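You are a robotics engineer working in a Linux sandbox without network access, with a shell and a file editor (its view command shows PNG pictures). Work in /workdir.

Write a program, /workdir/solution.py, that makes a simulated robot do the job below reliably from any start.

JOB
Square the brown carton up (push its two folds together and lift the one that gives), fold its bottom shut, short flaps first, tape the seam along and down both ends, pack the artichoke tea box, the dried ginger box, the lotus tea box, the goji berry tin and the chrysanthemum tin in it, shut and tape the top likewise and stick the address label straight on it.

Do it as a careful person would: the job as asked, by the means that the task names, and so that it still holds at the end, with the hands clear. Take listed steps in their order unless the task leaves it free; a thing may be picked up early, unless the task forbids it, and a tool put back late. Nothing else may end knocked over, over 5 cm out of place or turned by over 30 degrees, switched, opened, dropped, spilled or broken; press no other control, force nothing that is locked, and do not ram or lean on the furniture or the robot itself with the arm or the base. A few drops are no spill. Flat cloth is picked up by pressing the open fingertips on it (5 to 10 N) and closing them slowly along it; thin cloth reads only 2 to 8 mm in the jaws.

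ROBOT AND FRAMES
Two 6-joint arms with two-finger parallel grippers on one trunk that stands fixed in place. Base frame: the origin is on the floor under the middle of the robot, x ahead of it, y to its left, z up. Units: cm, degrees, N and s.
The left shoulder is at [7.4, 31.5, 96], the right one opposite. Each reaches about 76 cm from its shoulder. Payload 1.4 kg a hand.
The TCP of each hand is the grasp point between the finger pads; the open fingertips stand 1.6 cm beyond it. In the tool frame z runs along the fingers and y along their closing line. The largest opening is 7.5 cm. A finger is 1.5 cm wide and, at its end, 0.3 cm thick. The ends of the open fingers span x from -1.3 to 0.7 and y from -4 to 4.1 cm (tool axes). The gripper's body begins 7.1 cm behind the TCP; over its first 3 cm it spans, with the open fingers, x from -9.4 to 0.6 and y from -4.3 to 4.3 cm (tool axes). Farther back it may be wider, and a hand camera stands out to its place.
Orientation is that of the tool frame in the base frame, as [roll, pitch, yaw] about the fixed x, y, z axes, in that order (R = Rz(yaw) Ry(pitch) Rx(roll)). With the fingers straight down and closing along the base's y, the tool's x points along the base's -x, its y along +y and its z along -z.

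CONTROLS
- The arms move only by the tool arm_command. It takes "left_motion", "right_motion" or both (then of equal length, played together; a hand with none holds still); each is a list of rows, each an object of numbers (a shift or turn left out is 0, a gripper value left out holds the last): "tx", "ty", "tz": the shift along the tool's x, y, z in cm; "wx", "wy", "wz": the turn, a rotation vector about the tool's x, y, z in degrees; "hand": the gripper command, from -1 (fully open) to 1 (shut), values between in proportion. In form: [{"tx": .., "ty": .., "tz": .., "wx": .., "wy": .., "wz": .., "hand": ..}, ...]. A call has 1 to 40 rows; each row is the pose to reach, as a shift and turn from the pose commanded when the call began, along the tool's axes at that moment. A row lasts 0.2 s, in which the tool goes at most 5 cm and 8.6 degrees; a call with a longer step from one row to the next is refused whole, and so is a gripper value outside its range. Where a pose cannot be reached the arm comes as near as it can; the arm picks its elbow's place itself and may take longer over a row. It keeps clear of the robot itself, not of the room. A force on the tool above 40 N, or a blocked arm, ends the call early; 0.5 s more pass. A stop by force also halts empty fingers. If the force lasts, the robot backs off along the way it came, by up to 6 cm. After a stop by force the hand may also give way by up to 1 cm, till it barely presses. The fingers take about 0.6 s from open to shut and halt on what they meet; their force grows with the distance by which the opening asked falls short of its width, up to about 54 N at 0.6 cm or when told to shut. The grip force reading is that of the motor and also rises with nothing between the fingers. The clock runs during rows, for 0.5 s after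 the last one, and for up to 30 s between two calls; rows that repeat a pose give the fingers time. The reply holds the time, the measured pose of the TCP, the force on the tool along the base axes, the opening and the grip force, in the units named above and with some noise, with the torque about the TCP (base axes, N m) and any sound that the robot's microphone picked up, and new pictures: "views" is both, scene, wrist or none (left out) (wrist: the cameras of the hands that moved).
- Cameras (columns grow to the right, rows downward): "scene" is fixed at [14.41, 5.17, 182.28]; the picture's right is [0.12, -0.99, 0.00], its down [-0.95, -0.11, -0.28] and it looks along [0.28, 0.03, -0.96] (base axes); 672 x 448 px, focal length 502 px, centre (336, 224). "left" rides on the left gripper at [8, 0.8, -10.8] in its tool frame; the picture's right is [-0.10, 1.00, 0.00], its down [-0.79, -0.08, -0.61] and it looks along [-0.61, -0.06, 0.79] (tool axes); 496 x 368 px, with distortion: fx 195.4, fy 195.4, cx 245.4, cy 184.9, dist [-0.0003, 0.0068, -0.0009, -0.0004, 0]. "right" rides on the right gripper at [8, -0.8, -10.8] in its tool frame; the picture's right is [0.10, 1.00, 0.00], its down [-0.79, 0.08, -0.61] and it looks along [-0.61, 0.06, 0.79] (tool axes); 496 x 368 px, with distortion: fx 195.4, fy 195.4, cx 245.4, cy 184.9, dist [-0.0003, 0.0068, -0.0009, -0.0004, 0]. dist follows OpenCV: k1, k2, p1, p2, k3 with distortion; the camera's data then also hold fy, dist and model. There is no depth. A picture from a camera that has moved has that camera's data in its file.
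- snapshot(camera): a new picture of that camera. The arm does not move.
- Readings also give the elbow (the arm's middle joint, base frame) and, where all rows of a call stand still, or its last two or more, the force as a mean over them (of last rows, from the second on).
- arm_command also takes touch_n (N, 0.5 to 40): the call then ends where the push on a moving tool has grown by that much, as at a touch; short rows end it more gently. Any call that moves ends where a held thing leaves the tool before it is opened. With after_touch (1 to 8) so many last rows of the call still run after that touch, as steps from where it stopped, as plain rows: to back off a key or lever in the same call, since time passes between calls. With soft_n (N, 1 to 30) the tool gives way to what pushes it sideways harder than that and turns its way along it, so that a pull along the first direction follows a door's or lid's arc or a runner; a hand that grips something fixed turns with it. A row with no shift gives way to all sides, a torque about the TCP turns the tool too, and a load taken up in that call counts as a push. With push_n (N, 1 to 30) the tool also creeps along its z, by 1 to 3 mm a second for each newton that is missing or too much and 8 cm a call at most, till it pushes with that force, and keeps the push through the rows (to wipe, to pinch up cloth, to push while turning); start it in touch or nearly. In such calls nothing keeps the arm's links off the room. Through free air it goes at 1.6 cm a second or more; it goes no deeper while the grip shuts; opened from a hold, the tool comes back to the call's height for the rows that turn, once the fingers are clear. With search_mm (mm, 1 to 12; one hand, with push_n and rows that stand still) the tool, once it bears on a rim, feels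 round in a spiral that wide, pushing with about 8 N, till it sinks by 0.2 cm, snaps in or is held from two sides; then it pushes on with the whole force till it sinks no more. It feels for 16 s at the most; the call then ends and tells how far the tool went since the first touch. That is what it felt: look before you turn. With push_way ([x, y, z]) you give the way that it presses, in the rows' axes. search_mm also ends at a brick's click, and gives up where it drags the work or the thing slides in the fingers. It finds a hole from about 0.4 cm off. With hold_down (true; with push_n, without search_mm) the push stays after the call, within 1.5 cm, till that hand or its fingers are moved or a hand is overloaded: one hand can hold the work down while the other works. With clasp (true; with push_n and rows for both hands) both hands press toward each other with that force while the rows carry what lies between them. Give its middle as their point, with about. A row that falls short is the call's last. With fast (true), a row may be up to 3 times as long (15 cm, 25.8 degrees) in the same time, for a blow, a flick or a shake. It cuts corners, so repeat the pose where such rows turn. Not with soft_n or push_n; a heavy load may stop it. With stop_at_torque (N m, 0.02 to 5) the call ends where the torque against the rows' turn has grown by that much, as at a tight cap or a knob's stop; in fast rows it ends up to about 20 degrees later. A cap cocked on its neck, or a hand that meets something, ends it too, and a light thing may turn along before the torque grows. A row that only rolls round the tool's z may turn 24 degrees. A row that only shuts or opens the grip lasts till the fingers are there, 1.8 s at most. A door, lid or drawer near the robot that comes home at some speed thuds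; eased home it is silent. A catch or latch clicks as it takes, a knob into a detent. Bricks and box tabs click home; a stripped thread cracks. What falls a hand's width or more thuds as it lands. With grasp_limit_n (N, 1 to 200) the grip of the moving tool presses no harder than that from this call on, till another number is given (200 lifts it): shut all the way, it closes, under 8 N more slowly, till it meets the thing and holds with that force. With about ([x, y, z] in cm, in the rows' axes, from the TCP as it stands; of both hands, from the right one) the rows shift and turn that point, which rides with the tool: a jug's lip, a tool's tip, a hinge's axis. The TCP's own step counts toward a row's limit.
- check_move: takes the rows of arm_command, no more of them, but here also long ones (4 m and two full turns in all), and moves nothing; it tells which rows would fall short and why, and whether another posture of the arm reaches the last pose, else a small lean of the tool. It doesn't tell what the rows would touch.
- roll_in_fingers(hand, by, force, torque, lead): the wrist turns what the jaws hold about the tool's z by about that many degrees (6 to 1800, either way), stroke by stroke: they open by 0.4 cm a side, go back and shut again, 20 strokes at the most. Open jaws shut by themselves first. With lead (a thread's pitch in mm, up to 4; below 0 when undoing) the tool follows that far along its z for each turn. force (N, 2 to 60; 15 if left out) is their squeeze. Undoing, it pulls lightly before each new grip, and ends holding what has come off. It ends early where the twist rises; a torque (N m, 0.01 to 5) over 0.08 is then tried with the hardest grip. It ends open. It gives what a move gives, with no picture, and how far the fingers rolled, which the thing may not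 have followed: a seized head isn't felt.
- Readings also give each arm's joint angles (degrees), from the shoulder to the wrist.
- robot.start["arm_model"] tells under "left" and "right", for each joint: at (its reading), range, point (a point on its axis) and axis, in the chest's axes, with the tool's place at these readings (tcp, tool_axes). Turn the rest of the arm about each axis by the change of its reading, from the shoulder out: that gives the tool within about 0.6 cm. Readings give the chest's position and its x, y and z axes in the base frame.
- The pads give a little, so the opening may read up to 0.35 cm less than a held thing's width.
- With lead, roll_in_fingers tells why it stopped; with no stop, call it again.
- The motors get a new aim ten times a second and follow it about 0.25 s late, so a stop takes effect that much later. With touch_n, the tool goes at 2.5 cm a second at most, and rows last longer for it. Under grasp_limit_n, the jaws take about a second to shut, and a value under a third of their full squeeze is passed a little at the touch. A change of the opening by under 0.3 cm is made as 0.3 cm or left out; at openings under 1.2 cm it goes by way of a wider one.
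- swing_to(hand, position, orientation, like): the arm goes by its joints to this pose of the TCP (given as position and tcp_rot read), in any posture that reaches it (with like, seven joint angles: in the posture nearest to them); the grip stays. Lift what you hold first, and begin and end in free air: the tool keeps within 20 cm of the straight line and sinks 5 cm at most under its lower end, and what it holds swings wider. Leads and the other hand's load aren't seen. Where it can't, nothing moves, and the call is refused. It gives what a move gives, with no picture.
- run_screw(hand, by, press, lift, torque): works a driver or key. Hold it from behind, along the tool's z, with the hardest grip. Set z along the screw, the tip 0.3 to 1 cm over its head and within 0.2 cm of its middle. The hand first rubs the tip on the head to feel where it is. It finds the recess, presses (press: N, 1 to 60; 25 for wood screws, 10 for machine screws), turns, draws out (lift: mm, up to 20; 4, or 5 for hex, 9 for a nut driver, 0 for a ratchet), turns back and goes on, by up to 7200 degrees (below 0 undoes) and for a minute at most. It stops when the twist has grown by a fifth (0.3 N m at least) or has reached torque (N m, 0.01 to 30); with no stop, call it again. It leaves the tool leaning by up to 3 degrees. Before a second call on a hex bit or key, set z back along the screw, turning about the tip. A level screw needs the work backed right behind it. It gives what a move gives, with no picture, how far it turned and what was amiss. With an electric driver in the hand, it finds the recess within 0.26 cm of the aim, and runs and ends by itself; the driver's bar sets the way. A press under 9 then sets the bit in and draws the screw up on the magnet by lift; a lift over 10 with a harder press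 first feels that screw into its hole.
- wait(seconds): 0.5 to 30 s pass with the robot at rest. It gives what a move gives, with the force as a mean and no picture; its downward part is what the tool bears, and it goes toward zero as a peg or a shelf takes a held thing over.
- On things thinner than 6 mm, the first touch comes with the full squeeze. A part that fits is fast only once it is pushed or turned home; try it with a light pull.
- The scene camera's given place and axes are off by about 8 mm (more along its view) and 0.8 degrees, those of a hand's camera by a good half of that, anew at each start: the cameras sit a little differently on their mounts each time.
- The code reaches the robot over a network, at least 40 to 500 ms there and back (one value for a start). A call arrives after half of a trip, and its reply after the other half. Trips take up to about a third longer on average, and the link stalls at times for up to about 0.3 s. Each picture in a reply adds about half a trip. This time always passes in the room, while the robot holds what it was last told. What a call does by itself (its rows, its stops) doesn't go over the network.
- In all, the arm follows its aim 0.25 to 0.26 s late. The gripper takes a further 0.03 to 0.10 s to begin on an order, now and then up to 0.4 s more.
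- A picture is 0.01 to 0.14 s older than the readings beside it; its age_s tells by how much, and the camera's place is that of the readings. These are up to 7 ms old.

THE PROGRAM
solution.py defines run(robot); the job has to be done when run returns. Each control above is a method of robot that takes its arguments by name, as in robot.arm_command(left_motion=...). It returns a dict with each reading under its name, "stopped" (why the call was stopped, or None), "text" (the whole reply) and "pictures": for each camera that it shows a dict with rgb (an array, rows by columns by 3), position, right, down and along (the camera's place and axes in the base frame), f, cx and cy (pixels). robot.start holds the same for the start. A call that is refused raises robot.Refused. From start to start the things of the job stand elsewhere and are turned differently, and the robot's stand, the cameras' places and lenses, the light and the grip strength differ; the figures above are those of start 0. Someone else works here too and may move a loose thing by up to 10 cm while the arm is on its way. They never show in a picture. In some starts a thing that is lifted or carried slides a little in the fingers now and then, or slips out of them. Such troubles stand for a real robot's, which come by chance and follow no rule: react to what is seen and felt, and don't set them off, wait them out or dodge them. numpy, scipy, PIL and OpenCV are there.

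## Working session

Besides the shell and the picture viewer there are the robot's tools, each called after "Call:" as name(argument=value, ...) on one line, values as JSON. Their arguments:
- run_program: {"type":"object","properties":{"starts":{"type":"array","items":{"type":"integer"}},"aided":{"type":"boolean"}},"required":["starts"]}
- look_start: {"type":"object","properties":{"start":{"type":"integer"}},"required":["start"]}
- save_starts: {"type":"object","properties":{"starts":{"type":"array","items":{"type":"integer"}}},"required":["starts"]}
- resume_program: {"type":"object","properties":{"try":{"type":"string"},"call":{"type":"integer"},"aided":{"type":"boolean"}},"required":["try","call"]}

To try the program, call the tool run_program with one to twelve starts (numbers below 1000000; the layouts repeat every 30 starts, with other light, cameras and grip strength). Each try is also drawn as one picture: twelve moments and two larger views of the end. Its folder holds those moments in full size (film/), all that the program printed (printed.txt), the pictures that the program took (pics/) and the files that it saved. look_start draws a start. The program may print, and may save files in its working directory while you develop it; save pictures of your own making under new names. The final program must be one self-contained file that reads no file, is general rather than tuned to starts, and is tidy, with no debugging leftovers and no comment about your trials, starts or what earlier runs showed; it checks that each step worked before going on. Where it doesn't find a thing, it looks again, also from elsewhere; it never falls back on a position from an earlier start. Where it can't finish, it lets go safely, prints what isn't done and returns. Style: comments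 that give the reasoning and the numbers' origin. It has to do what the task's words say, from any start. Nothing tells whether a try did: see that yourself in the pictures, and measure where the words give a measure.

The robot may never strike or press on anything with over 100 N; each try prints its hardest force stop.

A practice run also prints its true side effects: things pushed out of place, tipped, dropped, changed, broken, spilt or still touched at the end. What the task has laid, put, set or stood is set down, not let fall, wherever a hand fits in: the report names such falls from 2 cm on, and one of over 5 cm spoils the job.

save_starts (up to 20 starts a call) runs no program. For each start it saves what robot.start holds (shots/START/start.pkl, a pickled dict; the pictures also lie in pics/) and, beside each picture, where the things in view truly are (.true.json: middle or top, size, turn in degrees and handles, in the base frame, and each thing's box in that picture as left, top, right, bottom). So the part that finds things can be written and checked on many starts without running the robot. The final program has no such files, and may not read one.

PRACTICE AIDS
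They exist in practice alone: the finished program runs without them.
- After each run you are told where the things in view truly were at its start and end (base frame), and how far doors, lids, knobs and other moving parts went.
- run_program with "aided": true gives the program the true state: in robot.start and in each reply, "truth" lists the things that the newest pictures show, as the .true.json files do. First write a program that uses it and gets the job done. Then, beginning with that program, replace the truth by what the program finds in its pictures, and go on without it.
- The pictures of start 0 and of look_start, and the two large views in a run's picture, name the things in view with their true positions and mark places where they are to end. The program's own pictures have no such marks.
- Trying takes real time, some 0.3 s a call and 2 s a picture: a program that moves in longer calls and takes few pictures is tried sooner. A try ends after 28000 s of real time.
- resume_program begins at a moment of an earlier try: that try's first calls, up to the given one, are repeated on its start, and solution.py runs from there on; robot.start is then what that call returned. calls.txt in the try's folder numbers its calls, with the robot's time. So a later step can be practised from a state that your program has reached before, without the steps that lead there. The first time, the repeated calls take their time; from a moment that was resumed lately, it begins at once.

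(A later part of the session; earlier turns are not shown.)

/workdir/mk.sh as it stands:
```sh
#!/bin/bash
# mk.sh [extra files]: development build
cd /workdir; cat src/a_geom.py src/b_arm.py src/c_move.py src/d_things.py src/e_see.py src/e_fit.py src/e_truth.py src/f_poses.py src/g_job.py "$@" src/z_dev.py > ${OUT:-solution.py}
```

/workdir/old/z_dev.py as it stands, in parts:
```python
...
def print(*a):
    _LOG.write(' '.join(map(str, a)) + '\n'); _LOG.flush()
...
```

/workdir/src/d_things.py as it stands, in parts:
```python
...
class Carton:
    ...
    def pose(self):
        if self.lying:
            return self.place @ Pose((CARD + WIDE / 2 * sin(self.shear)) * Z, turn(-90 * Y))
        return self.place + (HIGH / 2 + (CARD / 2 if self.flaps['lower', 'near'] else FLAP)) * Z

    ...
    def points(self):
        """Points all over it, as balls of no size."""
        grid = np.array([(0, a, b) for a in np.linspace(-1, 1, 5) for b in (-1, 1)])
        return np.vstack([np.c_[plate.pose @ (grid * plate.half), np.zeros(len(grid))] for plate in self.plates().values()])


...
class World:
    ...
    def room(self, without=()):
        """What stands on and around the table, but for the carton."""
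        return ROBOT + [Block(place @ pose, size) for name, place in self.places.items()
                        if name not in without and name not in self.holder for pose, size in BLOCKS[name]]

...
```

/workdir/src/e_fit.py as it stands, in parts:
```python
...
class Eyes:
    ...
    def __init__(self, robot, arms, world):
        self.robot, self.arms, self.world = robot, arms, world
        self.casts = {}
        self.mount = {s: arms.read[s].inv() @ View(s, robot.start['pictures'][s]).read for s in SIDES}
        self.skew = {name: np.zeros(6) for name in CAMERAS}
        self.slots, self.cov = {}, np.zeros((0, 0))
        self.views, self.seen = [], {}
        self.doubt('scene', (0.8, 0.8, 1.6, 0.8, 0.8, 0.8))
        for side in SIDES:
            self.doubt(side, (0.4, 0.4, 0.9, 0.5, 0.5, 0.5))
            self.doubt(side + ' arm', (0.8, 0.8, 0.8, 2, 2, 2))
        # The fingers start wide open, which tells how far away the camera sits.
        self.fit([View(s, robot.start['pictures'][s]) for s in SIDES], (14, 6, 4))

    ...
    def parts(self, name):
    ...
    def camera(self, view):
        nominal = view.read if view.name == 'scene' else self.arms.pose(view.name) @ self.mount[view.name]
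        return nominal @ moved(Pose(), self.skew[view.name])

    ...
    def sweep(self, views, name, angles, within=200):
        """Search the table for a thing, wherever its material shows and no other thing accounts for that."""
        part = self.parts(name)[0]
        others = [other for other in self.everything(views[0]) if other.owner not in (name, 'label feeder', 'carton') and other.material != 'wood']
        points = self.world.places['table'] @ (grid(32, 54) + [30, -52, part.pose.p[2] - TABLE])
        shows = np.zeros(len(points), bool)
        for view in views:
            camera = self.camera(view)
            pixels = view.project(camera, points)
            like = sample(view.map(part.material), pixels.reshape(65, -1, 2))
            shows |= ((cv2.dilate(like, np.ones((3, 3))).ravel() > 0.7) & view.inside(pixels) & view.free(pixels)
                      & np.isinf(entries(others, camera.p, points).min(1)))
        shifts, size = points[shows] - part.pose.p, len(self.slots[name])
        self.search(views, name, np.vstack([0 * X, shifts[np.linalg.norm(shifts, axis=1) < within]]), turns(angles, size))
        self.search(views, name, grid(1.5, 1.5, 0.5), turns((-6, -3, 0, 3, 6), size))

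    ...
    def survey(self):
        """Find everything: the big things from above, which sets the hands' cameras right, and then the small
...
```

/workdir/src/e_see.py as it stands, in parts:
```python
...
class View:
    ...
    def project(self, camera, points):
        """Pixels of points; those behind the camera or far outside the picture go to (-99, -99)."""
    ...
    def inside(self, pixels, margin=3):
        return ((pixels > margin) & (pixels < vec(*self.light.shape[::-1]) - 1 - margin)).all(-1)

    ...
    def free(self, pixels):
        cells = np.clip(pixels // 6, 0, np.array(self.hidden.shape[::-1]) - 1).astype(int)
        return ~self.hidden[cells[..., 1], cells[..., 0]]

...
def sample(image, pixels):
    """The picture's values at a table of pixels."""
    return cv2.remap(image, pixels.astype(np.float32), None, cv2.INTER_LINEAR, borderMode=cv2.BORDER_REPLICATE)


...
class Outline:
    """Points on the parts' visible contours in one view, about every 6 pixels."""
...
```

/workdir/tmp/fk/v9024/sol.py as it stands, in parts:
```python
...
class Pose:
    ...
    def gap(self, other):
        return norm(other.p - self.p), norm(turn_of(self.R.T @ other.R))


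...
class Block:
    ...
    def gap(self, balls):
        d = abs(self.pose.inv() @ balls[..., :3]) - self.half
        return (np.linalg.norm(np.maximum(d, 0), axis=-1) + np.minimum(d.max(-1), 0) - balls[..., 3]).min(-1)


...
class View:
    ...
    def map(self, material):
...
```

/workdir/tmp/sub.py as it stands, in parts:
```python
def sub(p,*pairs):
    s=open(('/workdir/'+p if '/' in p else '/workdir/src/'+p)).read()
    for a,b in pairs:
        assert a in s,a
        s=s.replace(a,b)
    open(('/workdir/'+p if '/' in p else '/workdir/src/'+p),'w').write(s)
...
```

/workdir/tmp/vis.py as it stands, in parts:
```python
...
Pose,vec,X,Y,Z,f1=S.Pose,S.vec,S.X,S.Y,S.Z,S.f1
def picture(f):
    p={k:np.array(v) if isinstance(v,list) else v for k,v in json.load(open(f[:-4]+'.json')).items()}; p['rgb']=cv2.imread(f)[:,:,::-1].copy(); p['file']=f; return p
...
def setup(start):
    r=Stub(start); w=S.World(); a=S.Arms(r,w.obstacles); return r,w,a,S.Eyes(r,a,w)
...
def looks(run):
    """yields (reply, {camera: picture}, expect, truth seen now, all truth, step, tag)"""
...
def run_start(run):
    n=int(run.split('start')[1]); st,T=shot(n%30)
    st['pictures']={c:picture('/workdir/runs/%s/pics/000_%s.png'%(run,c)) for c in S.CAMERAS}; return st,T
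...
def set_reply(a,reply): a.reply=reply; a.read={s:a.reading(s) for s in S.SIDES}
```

```bash
cd /workdir; sed -n 271,530p src/g_job.py; cat tmp/vis.py; cat tmp/v7.py tmp/v6.py
```

```text
        if 0:  #D
            arms.move(**{s: [point @ clasping(s, 9) for point in way[1:]] for s in SIDES}, speed=7, spin=25)
        arms.move(**{s: [way[-1] @ clasping(s), way[-1] @ clasping(s, off=2.5)] for s in SIDES}, speed=5)
        self.carton.turn_over()
        self.carton.place = end
        self.eyes.carton()

    # ------------------------------------------------------------ folding

    def fold_shut(self):
        self.fold_short_flaps()
        self.fold_long_flaps()

    def roll(self, side, wall, angle):
        """From over a flap's edge: pinch it and turn it in."""
        arms, rim, start = self.arms, self.carton.rim, self.carton.flaps['upper', wall]
        arms.move(**{side: [rim @ rolling(wall, start, back) for back in (4, 0)]}, speed=7)
        if not 0.1 < arms.grip(side, 0) < 0.8:
            raise Trouble('the %s flap is not between the fingers' % wall)
        show(self, 'pinched')  #D
        arms.move(**{side: [rim @ rolling(wall, a, force=-3 * Z) for a in np.linspace(start, angle, 6)[1:]]}, speed=6, spin=24)
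        show(self, 'rolled ' + wall); self.eyes.film()  #D

    def lag(self, side, normal):
        """How far a fingertip has stayed behind, along a direction in the carton's axes."""
        return (self.arms.tip(side) - self.arms.goal[side] @ TIP) @ self.carton.rim.R @ normal

    def fold_short_flaps(self):
        """Crease each in the fingers: pushed, a new crease shoves the light carton away. Then push both
        at once, so that the pushes cancel, and well past flat: they spring back by two fifths."""
        arms = self.arms
        for wall in ('right', 'left'):
            arms.travel(opening=dict(left=4, right=0), left=self.carton.rim @ rolling(wall, 0, 5), right=REST['right'])
            self.eyes.carton()
            self.roll('left', wall, 40)
            arms.move(left=[self.carton.rim @ rolling(wall, angle) for angle in (31, 22)], speed=8, spin=30)
            arms.grip('left', 2.5)
            arms.move(left=self.carton.rim @ rolling(wall, 22, 4.5), speed=10)
            self.carton.set_flaps(20, wall)
        arms.travel(opening=dict(left=0, right=0), **{s: self.carton.rim @ folding_short(s, 20, off=3.5) for s in SIDES})
        self.eyes.carton()
        rim, force, before = self.carton.rim, dict.fromkeys(SIDES, 4.0), 20
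        arms.move(**{s: [rim @ folding_short(s, 20, off=off) for off in (1.2, -0.2)] for s in SIDES}, speed=5)
        for angle in (45, 85, 126):
            for _ in range(3):
                arms.move(**{s: [rim @ folding_short(s, a, force[s]) for a in ((before + angle) / 2, angle)] for s in SIDES}, speed=7)
                lags, before = {s: self.lag(s, flap_normal(s, angle)) for s in SIDES}, angle
                force = {s: float(np.clip(force[s] + 1.3 * lags[s], 2, 10)) for s in SIDES}  # the arms give 1 cm to 1.3 N
                show(self, 'short%d' % angle, f1(force.values()))  #D
                if max(lags.values()) < 0.7:
                    break
        arms.move(**{s: [rim @ folding_short(s, 100, force[s] / 2), rim @ folding_short(s, 70), rim @ folding_short(s, 60, off=2),
                         rim @ folding_short(s, 60, off=2) + 6 * Z] for s in SIDES}, speed=10)
        self.carton.set_flaps(70, 'left', 'right')

    def fold_long_flaps(self):
        """A long flap jams on short flaps that stand up, so the left hand holds those down until the near
        flap lies on them, and then the near flap. Ends with the right hand holding both long flaps shut."""
        arms = self.arms
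        arms.travel(opening=dict(left=7.5, right=4), left=self.carton.rim @ holding_short(10), right=self.carton.rim @ rolling('near', 0, 5))
        self.eyes.carton()
        rim = self.carton.rim
        arms.move(left=[rim @ holding_short(4), rim @ holding_short(0, 2.5)], speed=7)
        force = self.fold_long_flap('near', 60, 6.5)
        arms.move(left=[rim @ holding_short(2), rim @ holding_short(5)], speed=10)
        arms.move(left=[rim @ holding_near(4), rim @ holding_near(1.5)], opening=dict(left=0), speed=12)
        arms.move(left=[rim @ holding_near(), rim @ holding_near(0, force + 1)], speed=5)
        arms.move(right=[rim @ pressing('near'), rim @ pressing('near') + 4 * Z, rim @ rolling('far', 20, 5), rim @ rolling('far', 0, 5)],
                  opening=dict(right=4), speed=12)
        show(self, 'near held'); self.eyes.film()  #D
        self.fold_long_flap('far', 62, force)
        arms.move(left=[rim @ holding_near(), rim @ holding_near(8)], right=rim @ pressing('far', 90, 11), speed=8)
        self.carton.set_flaps(90, *OUT)
        self.eyes.carton()

    def fold_long_flap(self, wall, rolled, force):
        """The hand cannot turn all the way with the flap. It opens and turns back, which brings
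        the inner finger out from under it, and pushes it home. Gives the force that this took."""
        arms, rim = self.arms, self.carton.rim
        self.roll('right', wall, rolled)
        arms.move(right=[rim @ rolling(wall, rolled - 12, force=-share * force * flap_normal(wall, rolled), hand=hand)
                         for hand, share in ((rolled - 20, 0.3), (20, 0.5), (0, 0.55))], opening=dict(right=BOTH), speed=8)
        show(self, 'unrolled'); self.eyes.film()  #D
        way = (rolled, 75, 90)
        for _ in range(3):
            arms.move(right=[rim @ pressing(wall, angle, force) for angle in way], speed=6)
            lag, way = self.lag('right', Z), (90,)
            show(self, wall + '90', '%.1f' % force)  #D
            if lag < 0.4:
                return force
            force = min(force + 0.8 + 1.3 * lag, 11)
        if lag > 1.2:
            raise Trouble('the %s flap does not go down' % wall)
        return force

    # ------------------------------------------------------------ taping

    def take_gun(self):
        arms, world = self.arms, self.world
        arms.travel(opening=dict(left=5), left=world.gun @ GUN_GRIP + 9 * Z)
        self.eyes.gun()
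        gun = world.gun
        self.gun_home = self.gun_home or gun
        arms.move(left=[gun @ GUN_GRIP + 4 * Z, gun @ GUN_GRIP], speed=8)
        if not 1.8 < arms.grip('left', 0, grasp_limit_n=200) < 2.8:
            raise Trouble('the tape gun is not between the fingers')
        world.gun, self.gun_grip = None, GUN_GRIP
        arms.load['left'], arms.held['left'] = (GUN_WEIGHT * Z, GUN_GRIP.inv() @ GUN_BALANCE), self.gun_balls()
        arms.move(left=gun @ GUN_GRIP + 9 * Z, speed=10)

    def put_gun_back(self):
        arms, home = self.arms, self.gun_home @ self.gun_grip
        arms.travel(left=home + 8 * Z)
        arms.move(left=[home + 2.5 * Z, home], speed=7)
        arms.load['left'], arms.held['left'] = None, np.zeros((0, 4))
        arms.move(left=home, speed=4)
        arms.grip('left', 5)
        self.world.gun = self.gun_home
        arms.move(left=home + 9 * Z, speed=12)

    def tape(self):
        """A short piece holds the flaps, so that the right hand can get out of the way of the whole strip."""
        arms, rim = self.arms, self.carton.rim
        self.take_gun()
        roller, sag = self.gun_grip.inv().p, 0.8  # the gun hangs lower than the joints tell

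        def gun(y, z, lean, onward=0, down=0):
            return rim @ (gun_over(y, z + sag, lean) @ self.gun_grip).pushing((0, onward, -down), roller)

        def roller_at():
            return rim.inv() @ (arms.pose('left') @ roller)

        arms.travel(left=gun(1.2, TOP + 4, 12))
        self.eyes.carton()
        rim = self.carton.rim
        arms.move(left=[gun(1.2, TOP + 1.5, 12), gun(1.2, TOP - 0.3, 12), gun(1.2, TOP, 12, 0, 5)], speed=4, rest=2)
        show(self, 'tack', f1(roller_at()))  #D
        sag = float(np.clip(roller_at()[2] - TOP, -0.5, 2))
        arms.move(left=[gun(8, TOP, 15, 1, 5), gun(8.5, TOP + 1, 15)], speed=4)
        arms.move(left=gun(8.5, TOP + 13, 20), speed=8)  # the tape tears on the blade once 12 cm hang free
        arms.move(right=[rim @ pressing('far'), rim @ pressing('far') + 5 * Z], speed=5)
        show(self, 'tacked'); self.eyes.film()  #D
        arms.move(right=[rim @ bracing(up=3), rim @ bracing(up=1)], opening=dict(right=0))
        arms.move(right=[rim @ bracing(up=-0.3), rim @ bracing(force=10)], speed=5)
        y, z, lean, _, _ = TAPE_RIGHT[0]
        arms.move(left=[gun(0, TOP + 4, 12), gun(y - 1.5, TOP + 2, lean), gun(y - 1.7, z, lean)], speed=12)
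        show(self, 'before', f1(roller_at())); self.eyes.film()  #D
        arms.move(left=[gun(y, z, lean), gun(*TAPE_RIGHT[0])], speed=3, rest=2)
        show(self, 'wall', f1(roller_at()))  #D
        shift = float(np.clip(roller_at()[1] - y, -1, 1))
        for part in (TAPE_RIGHT[1:], TAPE_TOP[:2], TAPE_TOP[2:4], TAPE_TOP[4:], TAPE_LEFT[:2], TAPE_LEFT[2:]):
            arms.move(left=[gun(y + shift, z, lean, onward, down) for y, z, lean, onward, down in part], speed=4, spin=25)
            show(self, 'tape', f1(roller_at())); self.eyes.film()  #D
            if part == TAPE_TOP[2:4]:
                arms.move(right=[rim @ bracing(), rim @ bracing(up=1.5), rim @ bracing(0, 1.5), rim @ bracing(0, -0.3), rim @ bracing(0, force=10)], speed=8)
        y, z, lean, _, _ = TAPE_LEFT[-1]
        self.eyes.snap('left', 'right', tag='tail')  #D
        arms.move(left=[gun(y + shift + 2.5, z, lean), gun(y + 3, z + 6, 40), gun(y + 2, z + 14, 25)], speed=8)
        show(self, 'torn', f1(roller_at()))  #D
        arms.move(right=[rim @ bracing(0), rim @ bracing(0, 4)], speed=8)
        self.put_gun_back()
        self.eyes.carton()

    # ------------------------------------------------------------ packing

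    def pack(self):
        slots = {kind: list(places) for kind, places in SLOTS.items()}
        self.arms.travel(right=REST['right'])
        while self.world.goods:
            shoulder = self.arms.chain['left'].points[0]
            name = min(self.world.goods, key=lambda name: norm(self.world.goods[name].p - shoulder))
            self.put_in(name, slots['box' if GOODS[name] is BOX else 'tin'].pop(0))

    def grasp_for(self, name, pitch):
        """Across a box or a tin, from the easiest side. Out of reach, the hand leans toward it."""
        pose, size = self.world.goods[name], GOODS[name]
        ways = [(yaw, lean) for yaw in ((0, 180) if size is BOX else range(0, 360, 15)) for lean in range(-30, 31, 5)]
        grasps = [Pose(GRIP_UP * Z, turn(yaw * Z) @ turn(lean * X) @ tool(0, pitch)) for yaw, lean in ways]
        poses = [pose @ grasp + up * Z for grasp in grasps for up in (0, 7)]
        eases = self.arms.ease('left', poses, self.world.room(without=[pose]), hand_balls(size[1] + 1.6)).reshape(-1, 2).min(1)
        pick = int(np.argmax(np.minimum(eases, 1) - 0.02 * np.abs(ways)[:, 1]))
        note('grasp', name, ways[pick], 'ease %.1f' % eases[pick])  #D
        return grasps[pick]

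    def put_in(self, name, slot):
        arms, world, width = self.arms, self.world, GOODS[name][1]
        grasp = self.grasp_for(name, slot[2])
        arms.travel(opening=dict(left=7.2), left=world.goods[name] @ grasp + 7 * Z)
        self.eyes.good(name)
        grasp = world.goods[name] @ grasp
        arms.move(left=[grasp + 3.5 * Z, grasp], speed=7, rest=1)
        if abs(arms.grip('left', 0, grasp_limit_n=12) - width) > 0.7:
            raise Trouble('the %s is not between the fingers' % name)
        show(self, 'grip', name)  #D
        del world.goods[name]
        middle = vec(0, 0, 0) - tool(0, slot[2]).T @ (GRIP_UP * Z)
        along = tool(0, slot[2]).T @ X * (GOODS[name][0] - width) / 2
        arms.held['left'] = beads(middle - along, middle + along, 2.9, 2)
        arms.move(left=grasp + 7 * Z, speed=10)
        arms.travel(left=self.carton.rim @ packing(slot, OVER_FLAPS))
        self.eyes.carton()
        rim = self.carton.rim
        arms.move(left=[rim @ packing(slot, up) for up in (OVER_FLAPS - 1, 11, 5)], speed=10)
        show(self, 'in', name); self.eyes.film()  #D
        arms.move(left=rim @ packing(slot, -0.4), speed=5, rest=1)
        show(self, 'set', name)  #D
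        arms.grip('left', width + 0.7, grasp_limit_n=200)
        arms.held['left'] = np.zeros((0, 4))
        arms.move(left=[rim @ packing(slot, up) for up in (5, 11, OVER_FLAPS)], speed=12)
        show(self, 'out', name); self.eyes.film()  #D

    # ------------------------------------------------------------ the label

    def take_label(self):
        """Gives the hand's pose in the label's axes."""
        arms, world = self.arms, self.world
        blocks = world.room(without=[world.label]) + list(self.carton.plates().values())
        poses = [world.label @ Pose(shift) @ grip for grip in LABEL_GRIPS for shift in (0 * X, -4 * X, 8 * Z - 4 * X)]
        eases = arms.ease('right', poses, blocks, hand_balls(3)).reshape(-1, 3).min(1)
        grip = LABEL_GRIPS[int(np.argmax(np.minimum(eases, 1.5)))]
        note('grasp label', int(np.argmax(np.minimum(eases, 1.5))), 'ease %.1f' % eases.max())  #D
        arms.travel(opening=dict(right=3), left=REST['left'], right=world.label @ Pose(-4 * X) @ grip)
        self.eyes.label()
        label = world.label
        arms.move(right=[label @ Pose(-3 * X) @ grip, label @ grip], speed=5)
        arms.grip('right', 0)
        show(self, 'label', 'address label'); self.eyes.film()  #D
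        arms.move(right=[label @ Pose(shift) @ grip for shift in ((-1.5, 0, 1.5), (-3, 0, 5), (-4, 0, 9))], speed=5)
        show(self, 'peeled', 'address label'); self.eyes.snap('scene', 'right', tag='peeled')  #D
        arms.held['right'] = np.vstack([beads((x, 0, 1), (x, 0, 10), 2, 3) for x in (-2, 2)])
        return grip

    def label(self):
        """The label clings to the lower finger, so the left hand holds it down while that one draws out."""
        arms = self.arms
        grip = self.take_label()
        arms.travel(opening=dict(left=0), left=self.carton.rim @ smoothing(9, 0, 7), right=self.carton.rim @ labelling(grip, 10))
        self.eyes.carton()
        rim = self.carton.rim
        show(self, 'over', 'address label')  #D
        for up in (6, 4, 2, 0):
            arms.move(right=rim @ labelling(grip, up), speed=5)
            show(self, 'down', 'address label'); self.eyes.snap('scene', 'left', tag='label%d' % up)  #D
        arms.move(left=[rim @ smoothing(3, 0, 3), rim @ smoothing(3, 0), rim @ smoothing(3, 0, 0, 6)], speed=6, rest=2)
        show(self, 'held', 'address label')  #D
        arms.move(right=rim @ labelling(grip, 0.5), opening=dict(right=1.2), rest=2)
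        arms.move(right=[rim @ Pose(shift) @ labelling(grip, 0.5) for shift in ((0, -3, 0.2), (0, -6, 1.5), (0, -8, 6))], speed=4)
        arms.held['right'] = np.zeros((0, 4))
        show(self, 'free', 'address label'); self.eyes.snap('scene', 'left', 'right', tag='free')  #D
        arms.travel(right=REST['right'])
        for across, way in ((0, (3, -5)), (2.4, (0, 5)), (2.4, (0, -5)), (-2.4, (0, 5)), (-2.4, (0, -5))):
            first, last = way
            arms.move(left=[rim @ smoothing(first, across, 1.5 * bool(across)), rim @ smoothing(first, across, 0, 5), rim @ smoothing(last, across, 0, 5),
                            rim @ smoothing(last, across, 1.5)], speed=6)
        show(self, 'smoothed', 'address label')  #D
        arms.move(left=rim @ smoothing(0, 0, 8))
        arms.travel(**REST)
        self.eyes.snap('scene', 'left', 'right', tag='end')  #D
"""offline harness for the vision: load build, replay pictures, draw"""
import os; os.environ["OMP_NUM_THREADS"]=os.environ["OPENBLAS_NUM_THREADS"]="1"
import sys,json,glob,pickle,os,importlib.util,subprocess,time,numpy as np,cv2
d='/workdir/tmp/fk/v%d'%os.getpid(); os.makedirs(d,exist_ok=True); os.chdir(d)
subprocess.run('OUT=%s/sol.py /workdir/mk.sh /dev/null'%d,shell=True)
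sp=importlib.util.spec_from_file_location('sol',d+'/sol.py'); S=importlib.util.module_from_spec(sp); sp.loader.exec_module(S)
import atexit,shutil; atexit.register(shutil.rmtree,d,True)
Pose,vec,X,Y,Z,f1=S.Pose,S.vec,S.X,S.Y,S.Z,S.f1
def picture(f):
    p={k:np.array(v) if isinstance(v,list) else v for k,v in json.load(open(f[:-4]+'.json')).items()}; p['rgb']=cv2.imread(f)[:,:,::-1].copy(); p['file']=f; return p
class Stub:
    def __init__(s,start): s.start=start; s.pics=dict(start['pictures'])
    def snapshot(s,camera): return dict(pictures={camera:s.pics[camera]},text='',stopped=None)
def setup(start):
    r=Stub(start); w=S.World(); a=S.Arms(r,w.obstacles); return r,w,a,S.Eyes(r,a,w)
def shot(n):
    st=pickle.load(open('/workdir/shots/%d/start.pkl'%n,'rb'))
    T={t['name']:t for f in sorted(glob.glob('/workdir/shots/%d/pics/000_*.true.json'%n)) for t in json.load(open(f))['things']}
    return st,T
def true_places(T):
    P={}
    for k,t in T.items():
        if 'yaw' not in t or 'centre' not in t: continue
        p=Pose(t['centre'],S.turn(t['yaw']*Z))
        if k=='red tape gun': P['tape gun']=p@Pose([14.1,-4.9,0])
        elif k in S.GOODS: P[k]=p
        elif k=='address label': P[k]=p@Pose(R=S.turn(90*Z)); P['label feeder']=P[k]@S.FEEDER_PLACE
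    return P
def draw(eyes,view,scale=1.5,reach=6):
    im=cv2.resize(np.clip(view.rgb-6,0,255).astype(np.uint8)[:,:,::-1],None,fx=scale,fy=scale,interpolation=cv2.INTER_CUBIC)
    eyes.hide_arms(view); o=S.Outline(view,eyes.camera(view),eyes.everything(view)); off,st=o.match(view,reach)
    ch=(st*np.exp(-off**2/(3*(.7**2+(.1*o.scale[:,None])**2)))).max(1)
    for p,c,inner in zip(o.pixels,ch,o.inner):
        cv2.circle(im,tuple(map(int,((p+.5)*scale-.5)*4)),5,((0,255,0) if c>.25 else (255,255,0) if inner else (0,0,255)),-1,cv2.LINE_AA,2)
    return im if view.name=='scene' else im[::-1,::-1]
def montage(ims,cols,out='/workdir/tmp/a.png'):
    h,w=np.max([i.shape[:2] for i in ims],0); M=np.zeros((-(-len(ims)//cols)*h,cols*w,3),np.uint8)
    for k,i in enumerate(ims): M[k//cols*h:k//cols*h+i.shape[0],k%cols*w:k%cols*w+i.shape[1]]=i
    cv2.imwrite(out,M)
def looks(run):
    """yields (reply, {camera: picture}, expect, truth seen now, all truth, step, tag)"""
    D=[json.loads(l) for l in open('/workdir/runs/%s/dat.jsonl'%run)]
    fs=iter([f for f in sorted(glob.glob('/workdir/runs/%s/pics/*.png'%run)) if '/000_' not in f])
    reply,pics,now,T,step=None,{},{},{},0
    for d in D+[dict(control='end',r={})]:
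        if 'step' in d: nstep=d['step']
        elif 'pic' in d: pics[d['pic']]=next(fs); expect=d['expect']; tag=d['tag']; step=nstep
        elif 'control' in d:
            if d['control']!='snapshot':
                if pics: yield reply,pics,expect,now,dict(T),step,tag
                reply,pics,now=d['r'],{},{}
            new={t['name']:t for t in d['r'].get('truth',[])}; T.update(new)
            if d['control']=='snapshot': now.update(new)
def run_start(run):
    n=int(run.split('start')[1]); st,T=shot(n%30)
    st['pictures']={c:picture('/workdir/runs/%s/pics/000_%s.png'%(run,c)) for c in S.CAMERAS}; return st,T
def carton_of(e):
    c=S.Carton(S.spot(*e['p'][:2],e['yaw']),e['lying'],e['shear']); c.flaps=dict(zip(c.flaps,e['flaps'])); return c
def true_carton(expect,now,T):
    class W: pass
    s=S.TrueEyes.__new__(S.TrueEyes); s.world=W(); s.world.carton=carton_of(expect) if expect else S.Carton(S.spot(42,-6,0))
    S.DEV['T']={k.replace('brown carton ',''):v for k,v in T.items()}; S.DEV['new']={k.replace('brown carton ',''):v for k,v in now.items()}
    s.set_carton(); return s.world.carton
def set_reply(a,reply): a.reply=reply; a.read={s:a.reading(s) for s in S.SIDES}
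exec(open('/workdir/tmp/vis.py').read())
n=sys.argv[1]; st,_=run_start(n); r,w,a,e=setup(st); reply,pics,expect,now,T,step,tag=next(looks(n)); set_reply(a,reply); r.pics={k:picture(f) for k,f in pics.items()}
old=e.search
def spy(views,name,shifts,changes):
    p=e.place(name).p; old(views,name,shifts,changes)
    if 'goji' in name: print(len(shifts),f1(p),'->',f1(e.place(name).p),np.linalg.norm(p+shifts-T[name]['centre'],axis=1).min())
e.search=spy
e.survey(); print(f1(w.places['goji berry tin'].p),T['goji berry tin']['centre'])
ims=[draw(e,v,1)[:368,:496] for v in e.views]
for ms in(('pink','green','red'),('yellow','orange','red')): ims+=[((lambda i:i) if v.name=='scene' else (lambda i:i[::-1,::-1]))(np.dstack([v.map(m) for m in ms])*255).astype(np.uint8)[:368,:496] for v in e.views]
montage(ims,3)
exec(open('/workdir/tmp/vis.py').read())
ims=[]
for n in sys.argv[1:]:
    if n.isdigit(): st,T=shot(int(n)); r,w,a,e=setup(st)
    else:
        st,_=run_start(n); r,w,a,e=setup(st); reply,pics,expect,now,T,step,tag=next(looks(n)); set_reply(a,reply); r.pics={k:picture(f) for k,f in pics.items()}
    t=time.time(); miss=e.survey(); P=true_places(T)
    if 'brown carton' in T: c=T['brown carton']; P['carton']=S.spot(*(vec(*c['centre'])+S.turn((c['yaw']+90)*Z)@(-7.5*Y))[:2],c['yaw']+90)
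    E=dict(w.places,carton=w.carton.place); off=np.median([E[k].p-P[k].p for k in P],0); s='%s %.1fs off%s tb%.2f bd%.2f %s'%(n[-7:],time.time()-t,f1(off),e.quality('table'),e.quality('instruction board'),[m[:4] for m in miss] or '')
    for k in ('carton',*S.LOOSE):
        if k in P:
            dp=S.norm((E[k].p-P[k].p-off)[:2]); dy=S.wrap(S.yaw_of(E[k])-S.yaw_of(P[k]),180 if k in S.GOODS else 360)*(k not in S.TINS)
            if dp>.9 or abs(dy)>4 or e.quality(k)<.45: s+=' |%s d%.1f y%.0f q%.2f/%d'%(k[:6],dp,dy,e.quality(k),e.seen.get(k,(0,0))[1])
        elif k!='instruction board': s+=' |%s unseen q%.2f'%(k[:6],e.quality(k))
    print(s,flush=True); ims.append(draw(e,e.views[0],.75))
montage(ims[:12],3,'/workdir/tmp/%s.png'%os.environ.get('O','a'))
```

```bash
cd /workdir; python3 tmp/v7.py 026_start18; ls runs
```

```text
189 (60.0 -4.0 76.8) -> (42.5 42.7 76.8) 0.29751824350037803
49 (42.5 42.7 76.8) -> (42.5 41.7 76.8) 31.426693744001682
(41.7 41.7 76.7) [67.8, 20.7, 76.8]
003_start0
004_start29
005_start12
005_start26
005_start27
005_start29
006_start12
006_start26
006_start27
006_start29
007_start12
007_start26
007_start27
007_start29
009_start119
009_start149
009_start179
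009_start209
009_start239
009_start269
009_start29
009_start299
009_start329
009_start359
009_start59
009_start89
010_start119
010_start149
010_start179
010_start29
010_start59
010_start89
011_start119
011_start179
011_start29
011_start89
012_start119
012_start29
012_start89
013_start119
013_start29
013_start89
014_start119
014_start29
014_start89
015_start89
016_start89
017_start89
018_start89
019_start89
020_start179
020_start29
020_start329
021_start179
022_start179
023_start179
024_start179
025_start0
025_start17
025_start18
025_start21
025_start29
025_start7
026_start0
026_start17
026_start18
026_start2
026_start21
026_start29
026_start7
027_start1
027_start17
027_start18
027_start2
027_start21
027_start24
027_start7
```

View /workdir/tmp/a.png

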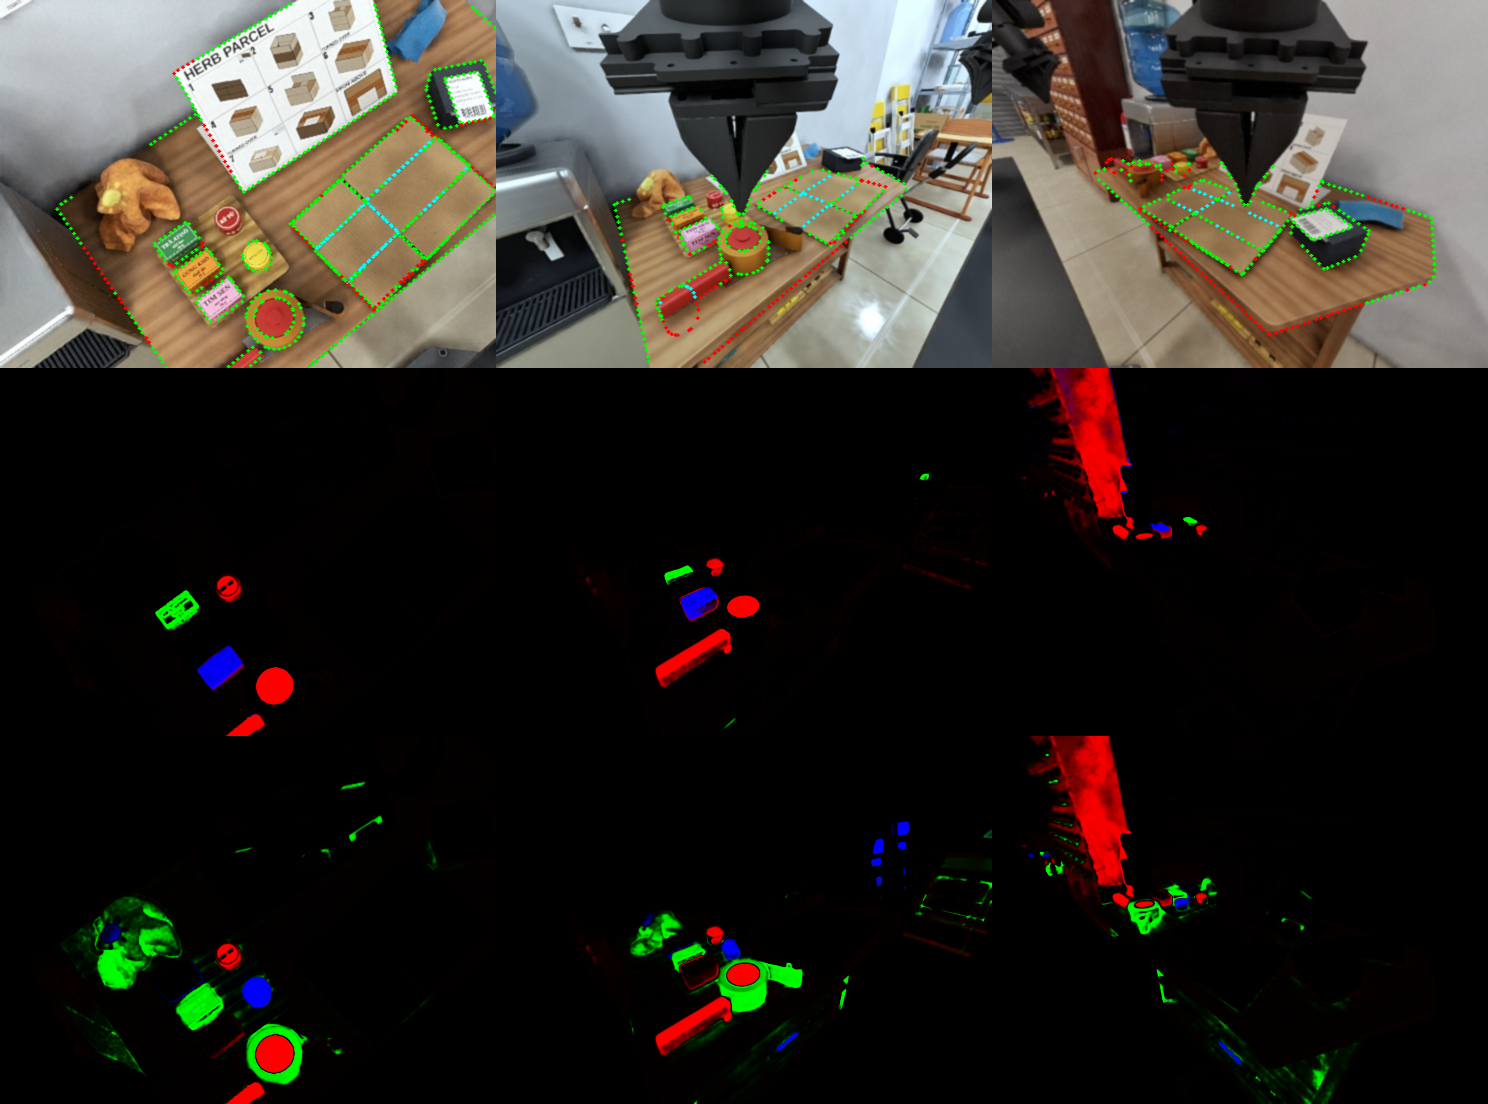

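```bash
cd /workdir; cat > tmp/v8.py <<'E'
exec(open('/workdir/tmp/vis.py').read())
n=sys.argv[1]; st,_=run_start(n); r,w,a,e=setup(st); reply,pics,expect,now,T,step,tag=next(looks(n)); set_reply(a,reply); r.pics={k:picture(f) for k,f in pics.items()}
e.survey(); name='goji berry tin'
w.places[name]=Pose([60,-4,76.8]); parts=e.parts(name)
ways=np.array([T[name]['centre'],[42.5,42.7,76.8]])-[60,-4,76.8]
for view in e.views:
    cam=e.camera(view); o=S.Outline(view,cam,parts,everywhere=True); k=np.flatnonzero(~o.inner)
    wi,be=(view.project(cam,ways[:,None]+o.points[k]+g*o.outward[k]) for g in(-.8,.8))
    print(view.name,len(o.inner),len(k),view.inside(wi).mean(1),view.free(wi).mean(1),view.free(be).mean(1),S.sample(view.map('red'),wi).mean(1),S.sample(view.map('red'),be).mean(1))
E
python3 tmp/v8.py 026_start18
```

```text
scene 15 15 [1. 1.] [1.         0.73333333] [1.         0.66666667] [0.66740537 0.58773154] [0.015039  0.1234825]
left 9 9 [1. 1.] [0.66666667 1.        ] [0.66666667 1.        ] [0.59492373 0.43106824] [0.02568692 0.01240369]
right 9 9 [1. 1.] [0.66666667 1.        ] [0.66666667 1.        ] [0.27782717 0.45234394] [0.0027641  0.19782652]
```

```bash
cd /workdir; cat tmp/sub.py; python3 - <<'E'
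exec(open('/workdir/tmp/sub.py').read())
sub('src/e_fit.py',
("""        shifts, size = points[shows] - part.pose.p, len(self.slots[name])
""","""        for block in self.world.room(without=(name, 'label feeder')):
            shows &= block.gap(np.c_[points, np.full(len(points), 2)][:, None]) > 0
        shifts, size = points[shows] - part.pose.p, len(self.slots[name])
"""),
("(0.8, 0.8, 0.8, 2, 2, 2))","(1.5, 1.5, 1.8, 2.2, 2, 1.8))"))
E
(python3 tmp/v6.py 026_start18 026_start0 026_start17 026_start2 026_start21 026_start29 026_start7 027_start1 027_start24 > tmp/o1.txt &
O=b python3 tmp/v6.py $(seq 0 14) > tmp/o2.txt; wait); cat tmp/o1.txt tmp/o2.txt
```

```text
def sub(p,*pairs):
    s=open(('/workdir/'+p if '/' in p else '/workdir/src/'+p)).read()
    for a,b in pairs:
        assert a in s,a
        s=s.replace(a,b)
    open(('/workdir/'+p if '/' in p else '/workdir/src/'+p),'w').write(s)
def between(p,a,b,new):
    s=open(('/workdir/'+p if '/' in p else '/workdir/src/'+p)).read(); i=s.index(a); j=s.index(b,i+1) if b else len(s)
    open(('/workdir/'+p if '/' in p else '/workdir/src/'+p),'w').write(s[:i]+new+s[j:])
start18 5.3s off(0.7 0.4 0.0) tb0.78 bd0.87 
_start0 5.1s off(1.1 -0.1 0.0) tb0.82 bd0.92 
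start17 4.3s off(0.3 0.3 0.0) tb0.94 bd0.87 
_start2 5.2s off(-0.3 0.4 0.0) tb0.92 bd0.85 
start21 3.9s off(0.8 0.0 -0.0) tb0.95 bd0.80 
start29 3.7s off(0.7 0.8 0.0) tb0.81 bd0.94  |artich d0.1 y-5 q0.64/32
_start7 4.9s off(-0.2 -0.3 0.0) tb0.91 bd0.84 
_start1 5.4s off(0.7 0.1 -0.0) tb0.93 bd0.87 
start24 5.5s off(0.4 0.4 0.0) tb0.76 bd0.88 
0 3.6s off(1.1 -0.0 0.0) tb0.83 bd0.87 
1 4.2s off(0.7 0.2 0.0) tb0.87 bd0.89 
2 3.7s off(0.9 -0.7 -0.0) tb0.87 bd0.79  |tape g unseen q0.48
3 4.6s off(0.2 0.1 0.0) tb0.91 bd0.91  |dried  d1.0 y-24 q0.53/21
4 4.3s off(0.3 -0.1 -0.0) tb0.91 bd0.90  |tape g unseen q0.89
5 4.2s off(0.9 0.6 0.0) tb0.91 bd0.90 ['goji'] |tape g unseen q0.65 |goji b d31.0 y-0 q0.34/35
6 4.8s off(-0.2 -0.4 -0.0) tb0.93 bd0.91  |tape g unseen q0.85
7 4.9s off(-0.6 0.0 -0.0) tb0.92 bd0.88  |tape g unseen q0.92
8 4.2s off(0.2 0.3 -0.0) tb0.71 bd0.83 ['tape', 'addr', 'chry'] |tape g d13.9 y71 q0.41/92 |dried  d25.5 y-67 q0.58/19 |chrysa d0.1 y-0 q0.39/23
9 4.5s off(0.3 0.2 -0.1) tb0.80 bd0.92  |tape g unseen q0.76
10 4.7s off(0.8 0.3 0.0) tb0.80 bd0.83 
11 4.7s off(-0.3 -0.3 0.0) tb0.80 bd0.82 
12 3.6s off(1.1 -0.6 -0.0) tb0.78 bd0.84 
13 3.5s off(0.5 0.3 -0.1) tb0.93 bd0.87  |tape g unseen q0.90
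14 3.8s off(-0.1 -0.7 0.0) tb0.84 bd0.82  |tape g unseen q0.94 |addres d1.1 y-1 q0.90/38
```

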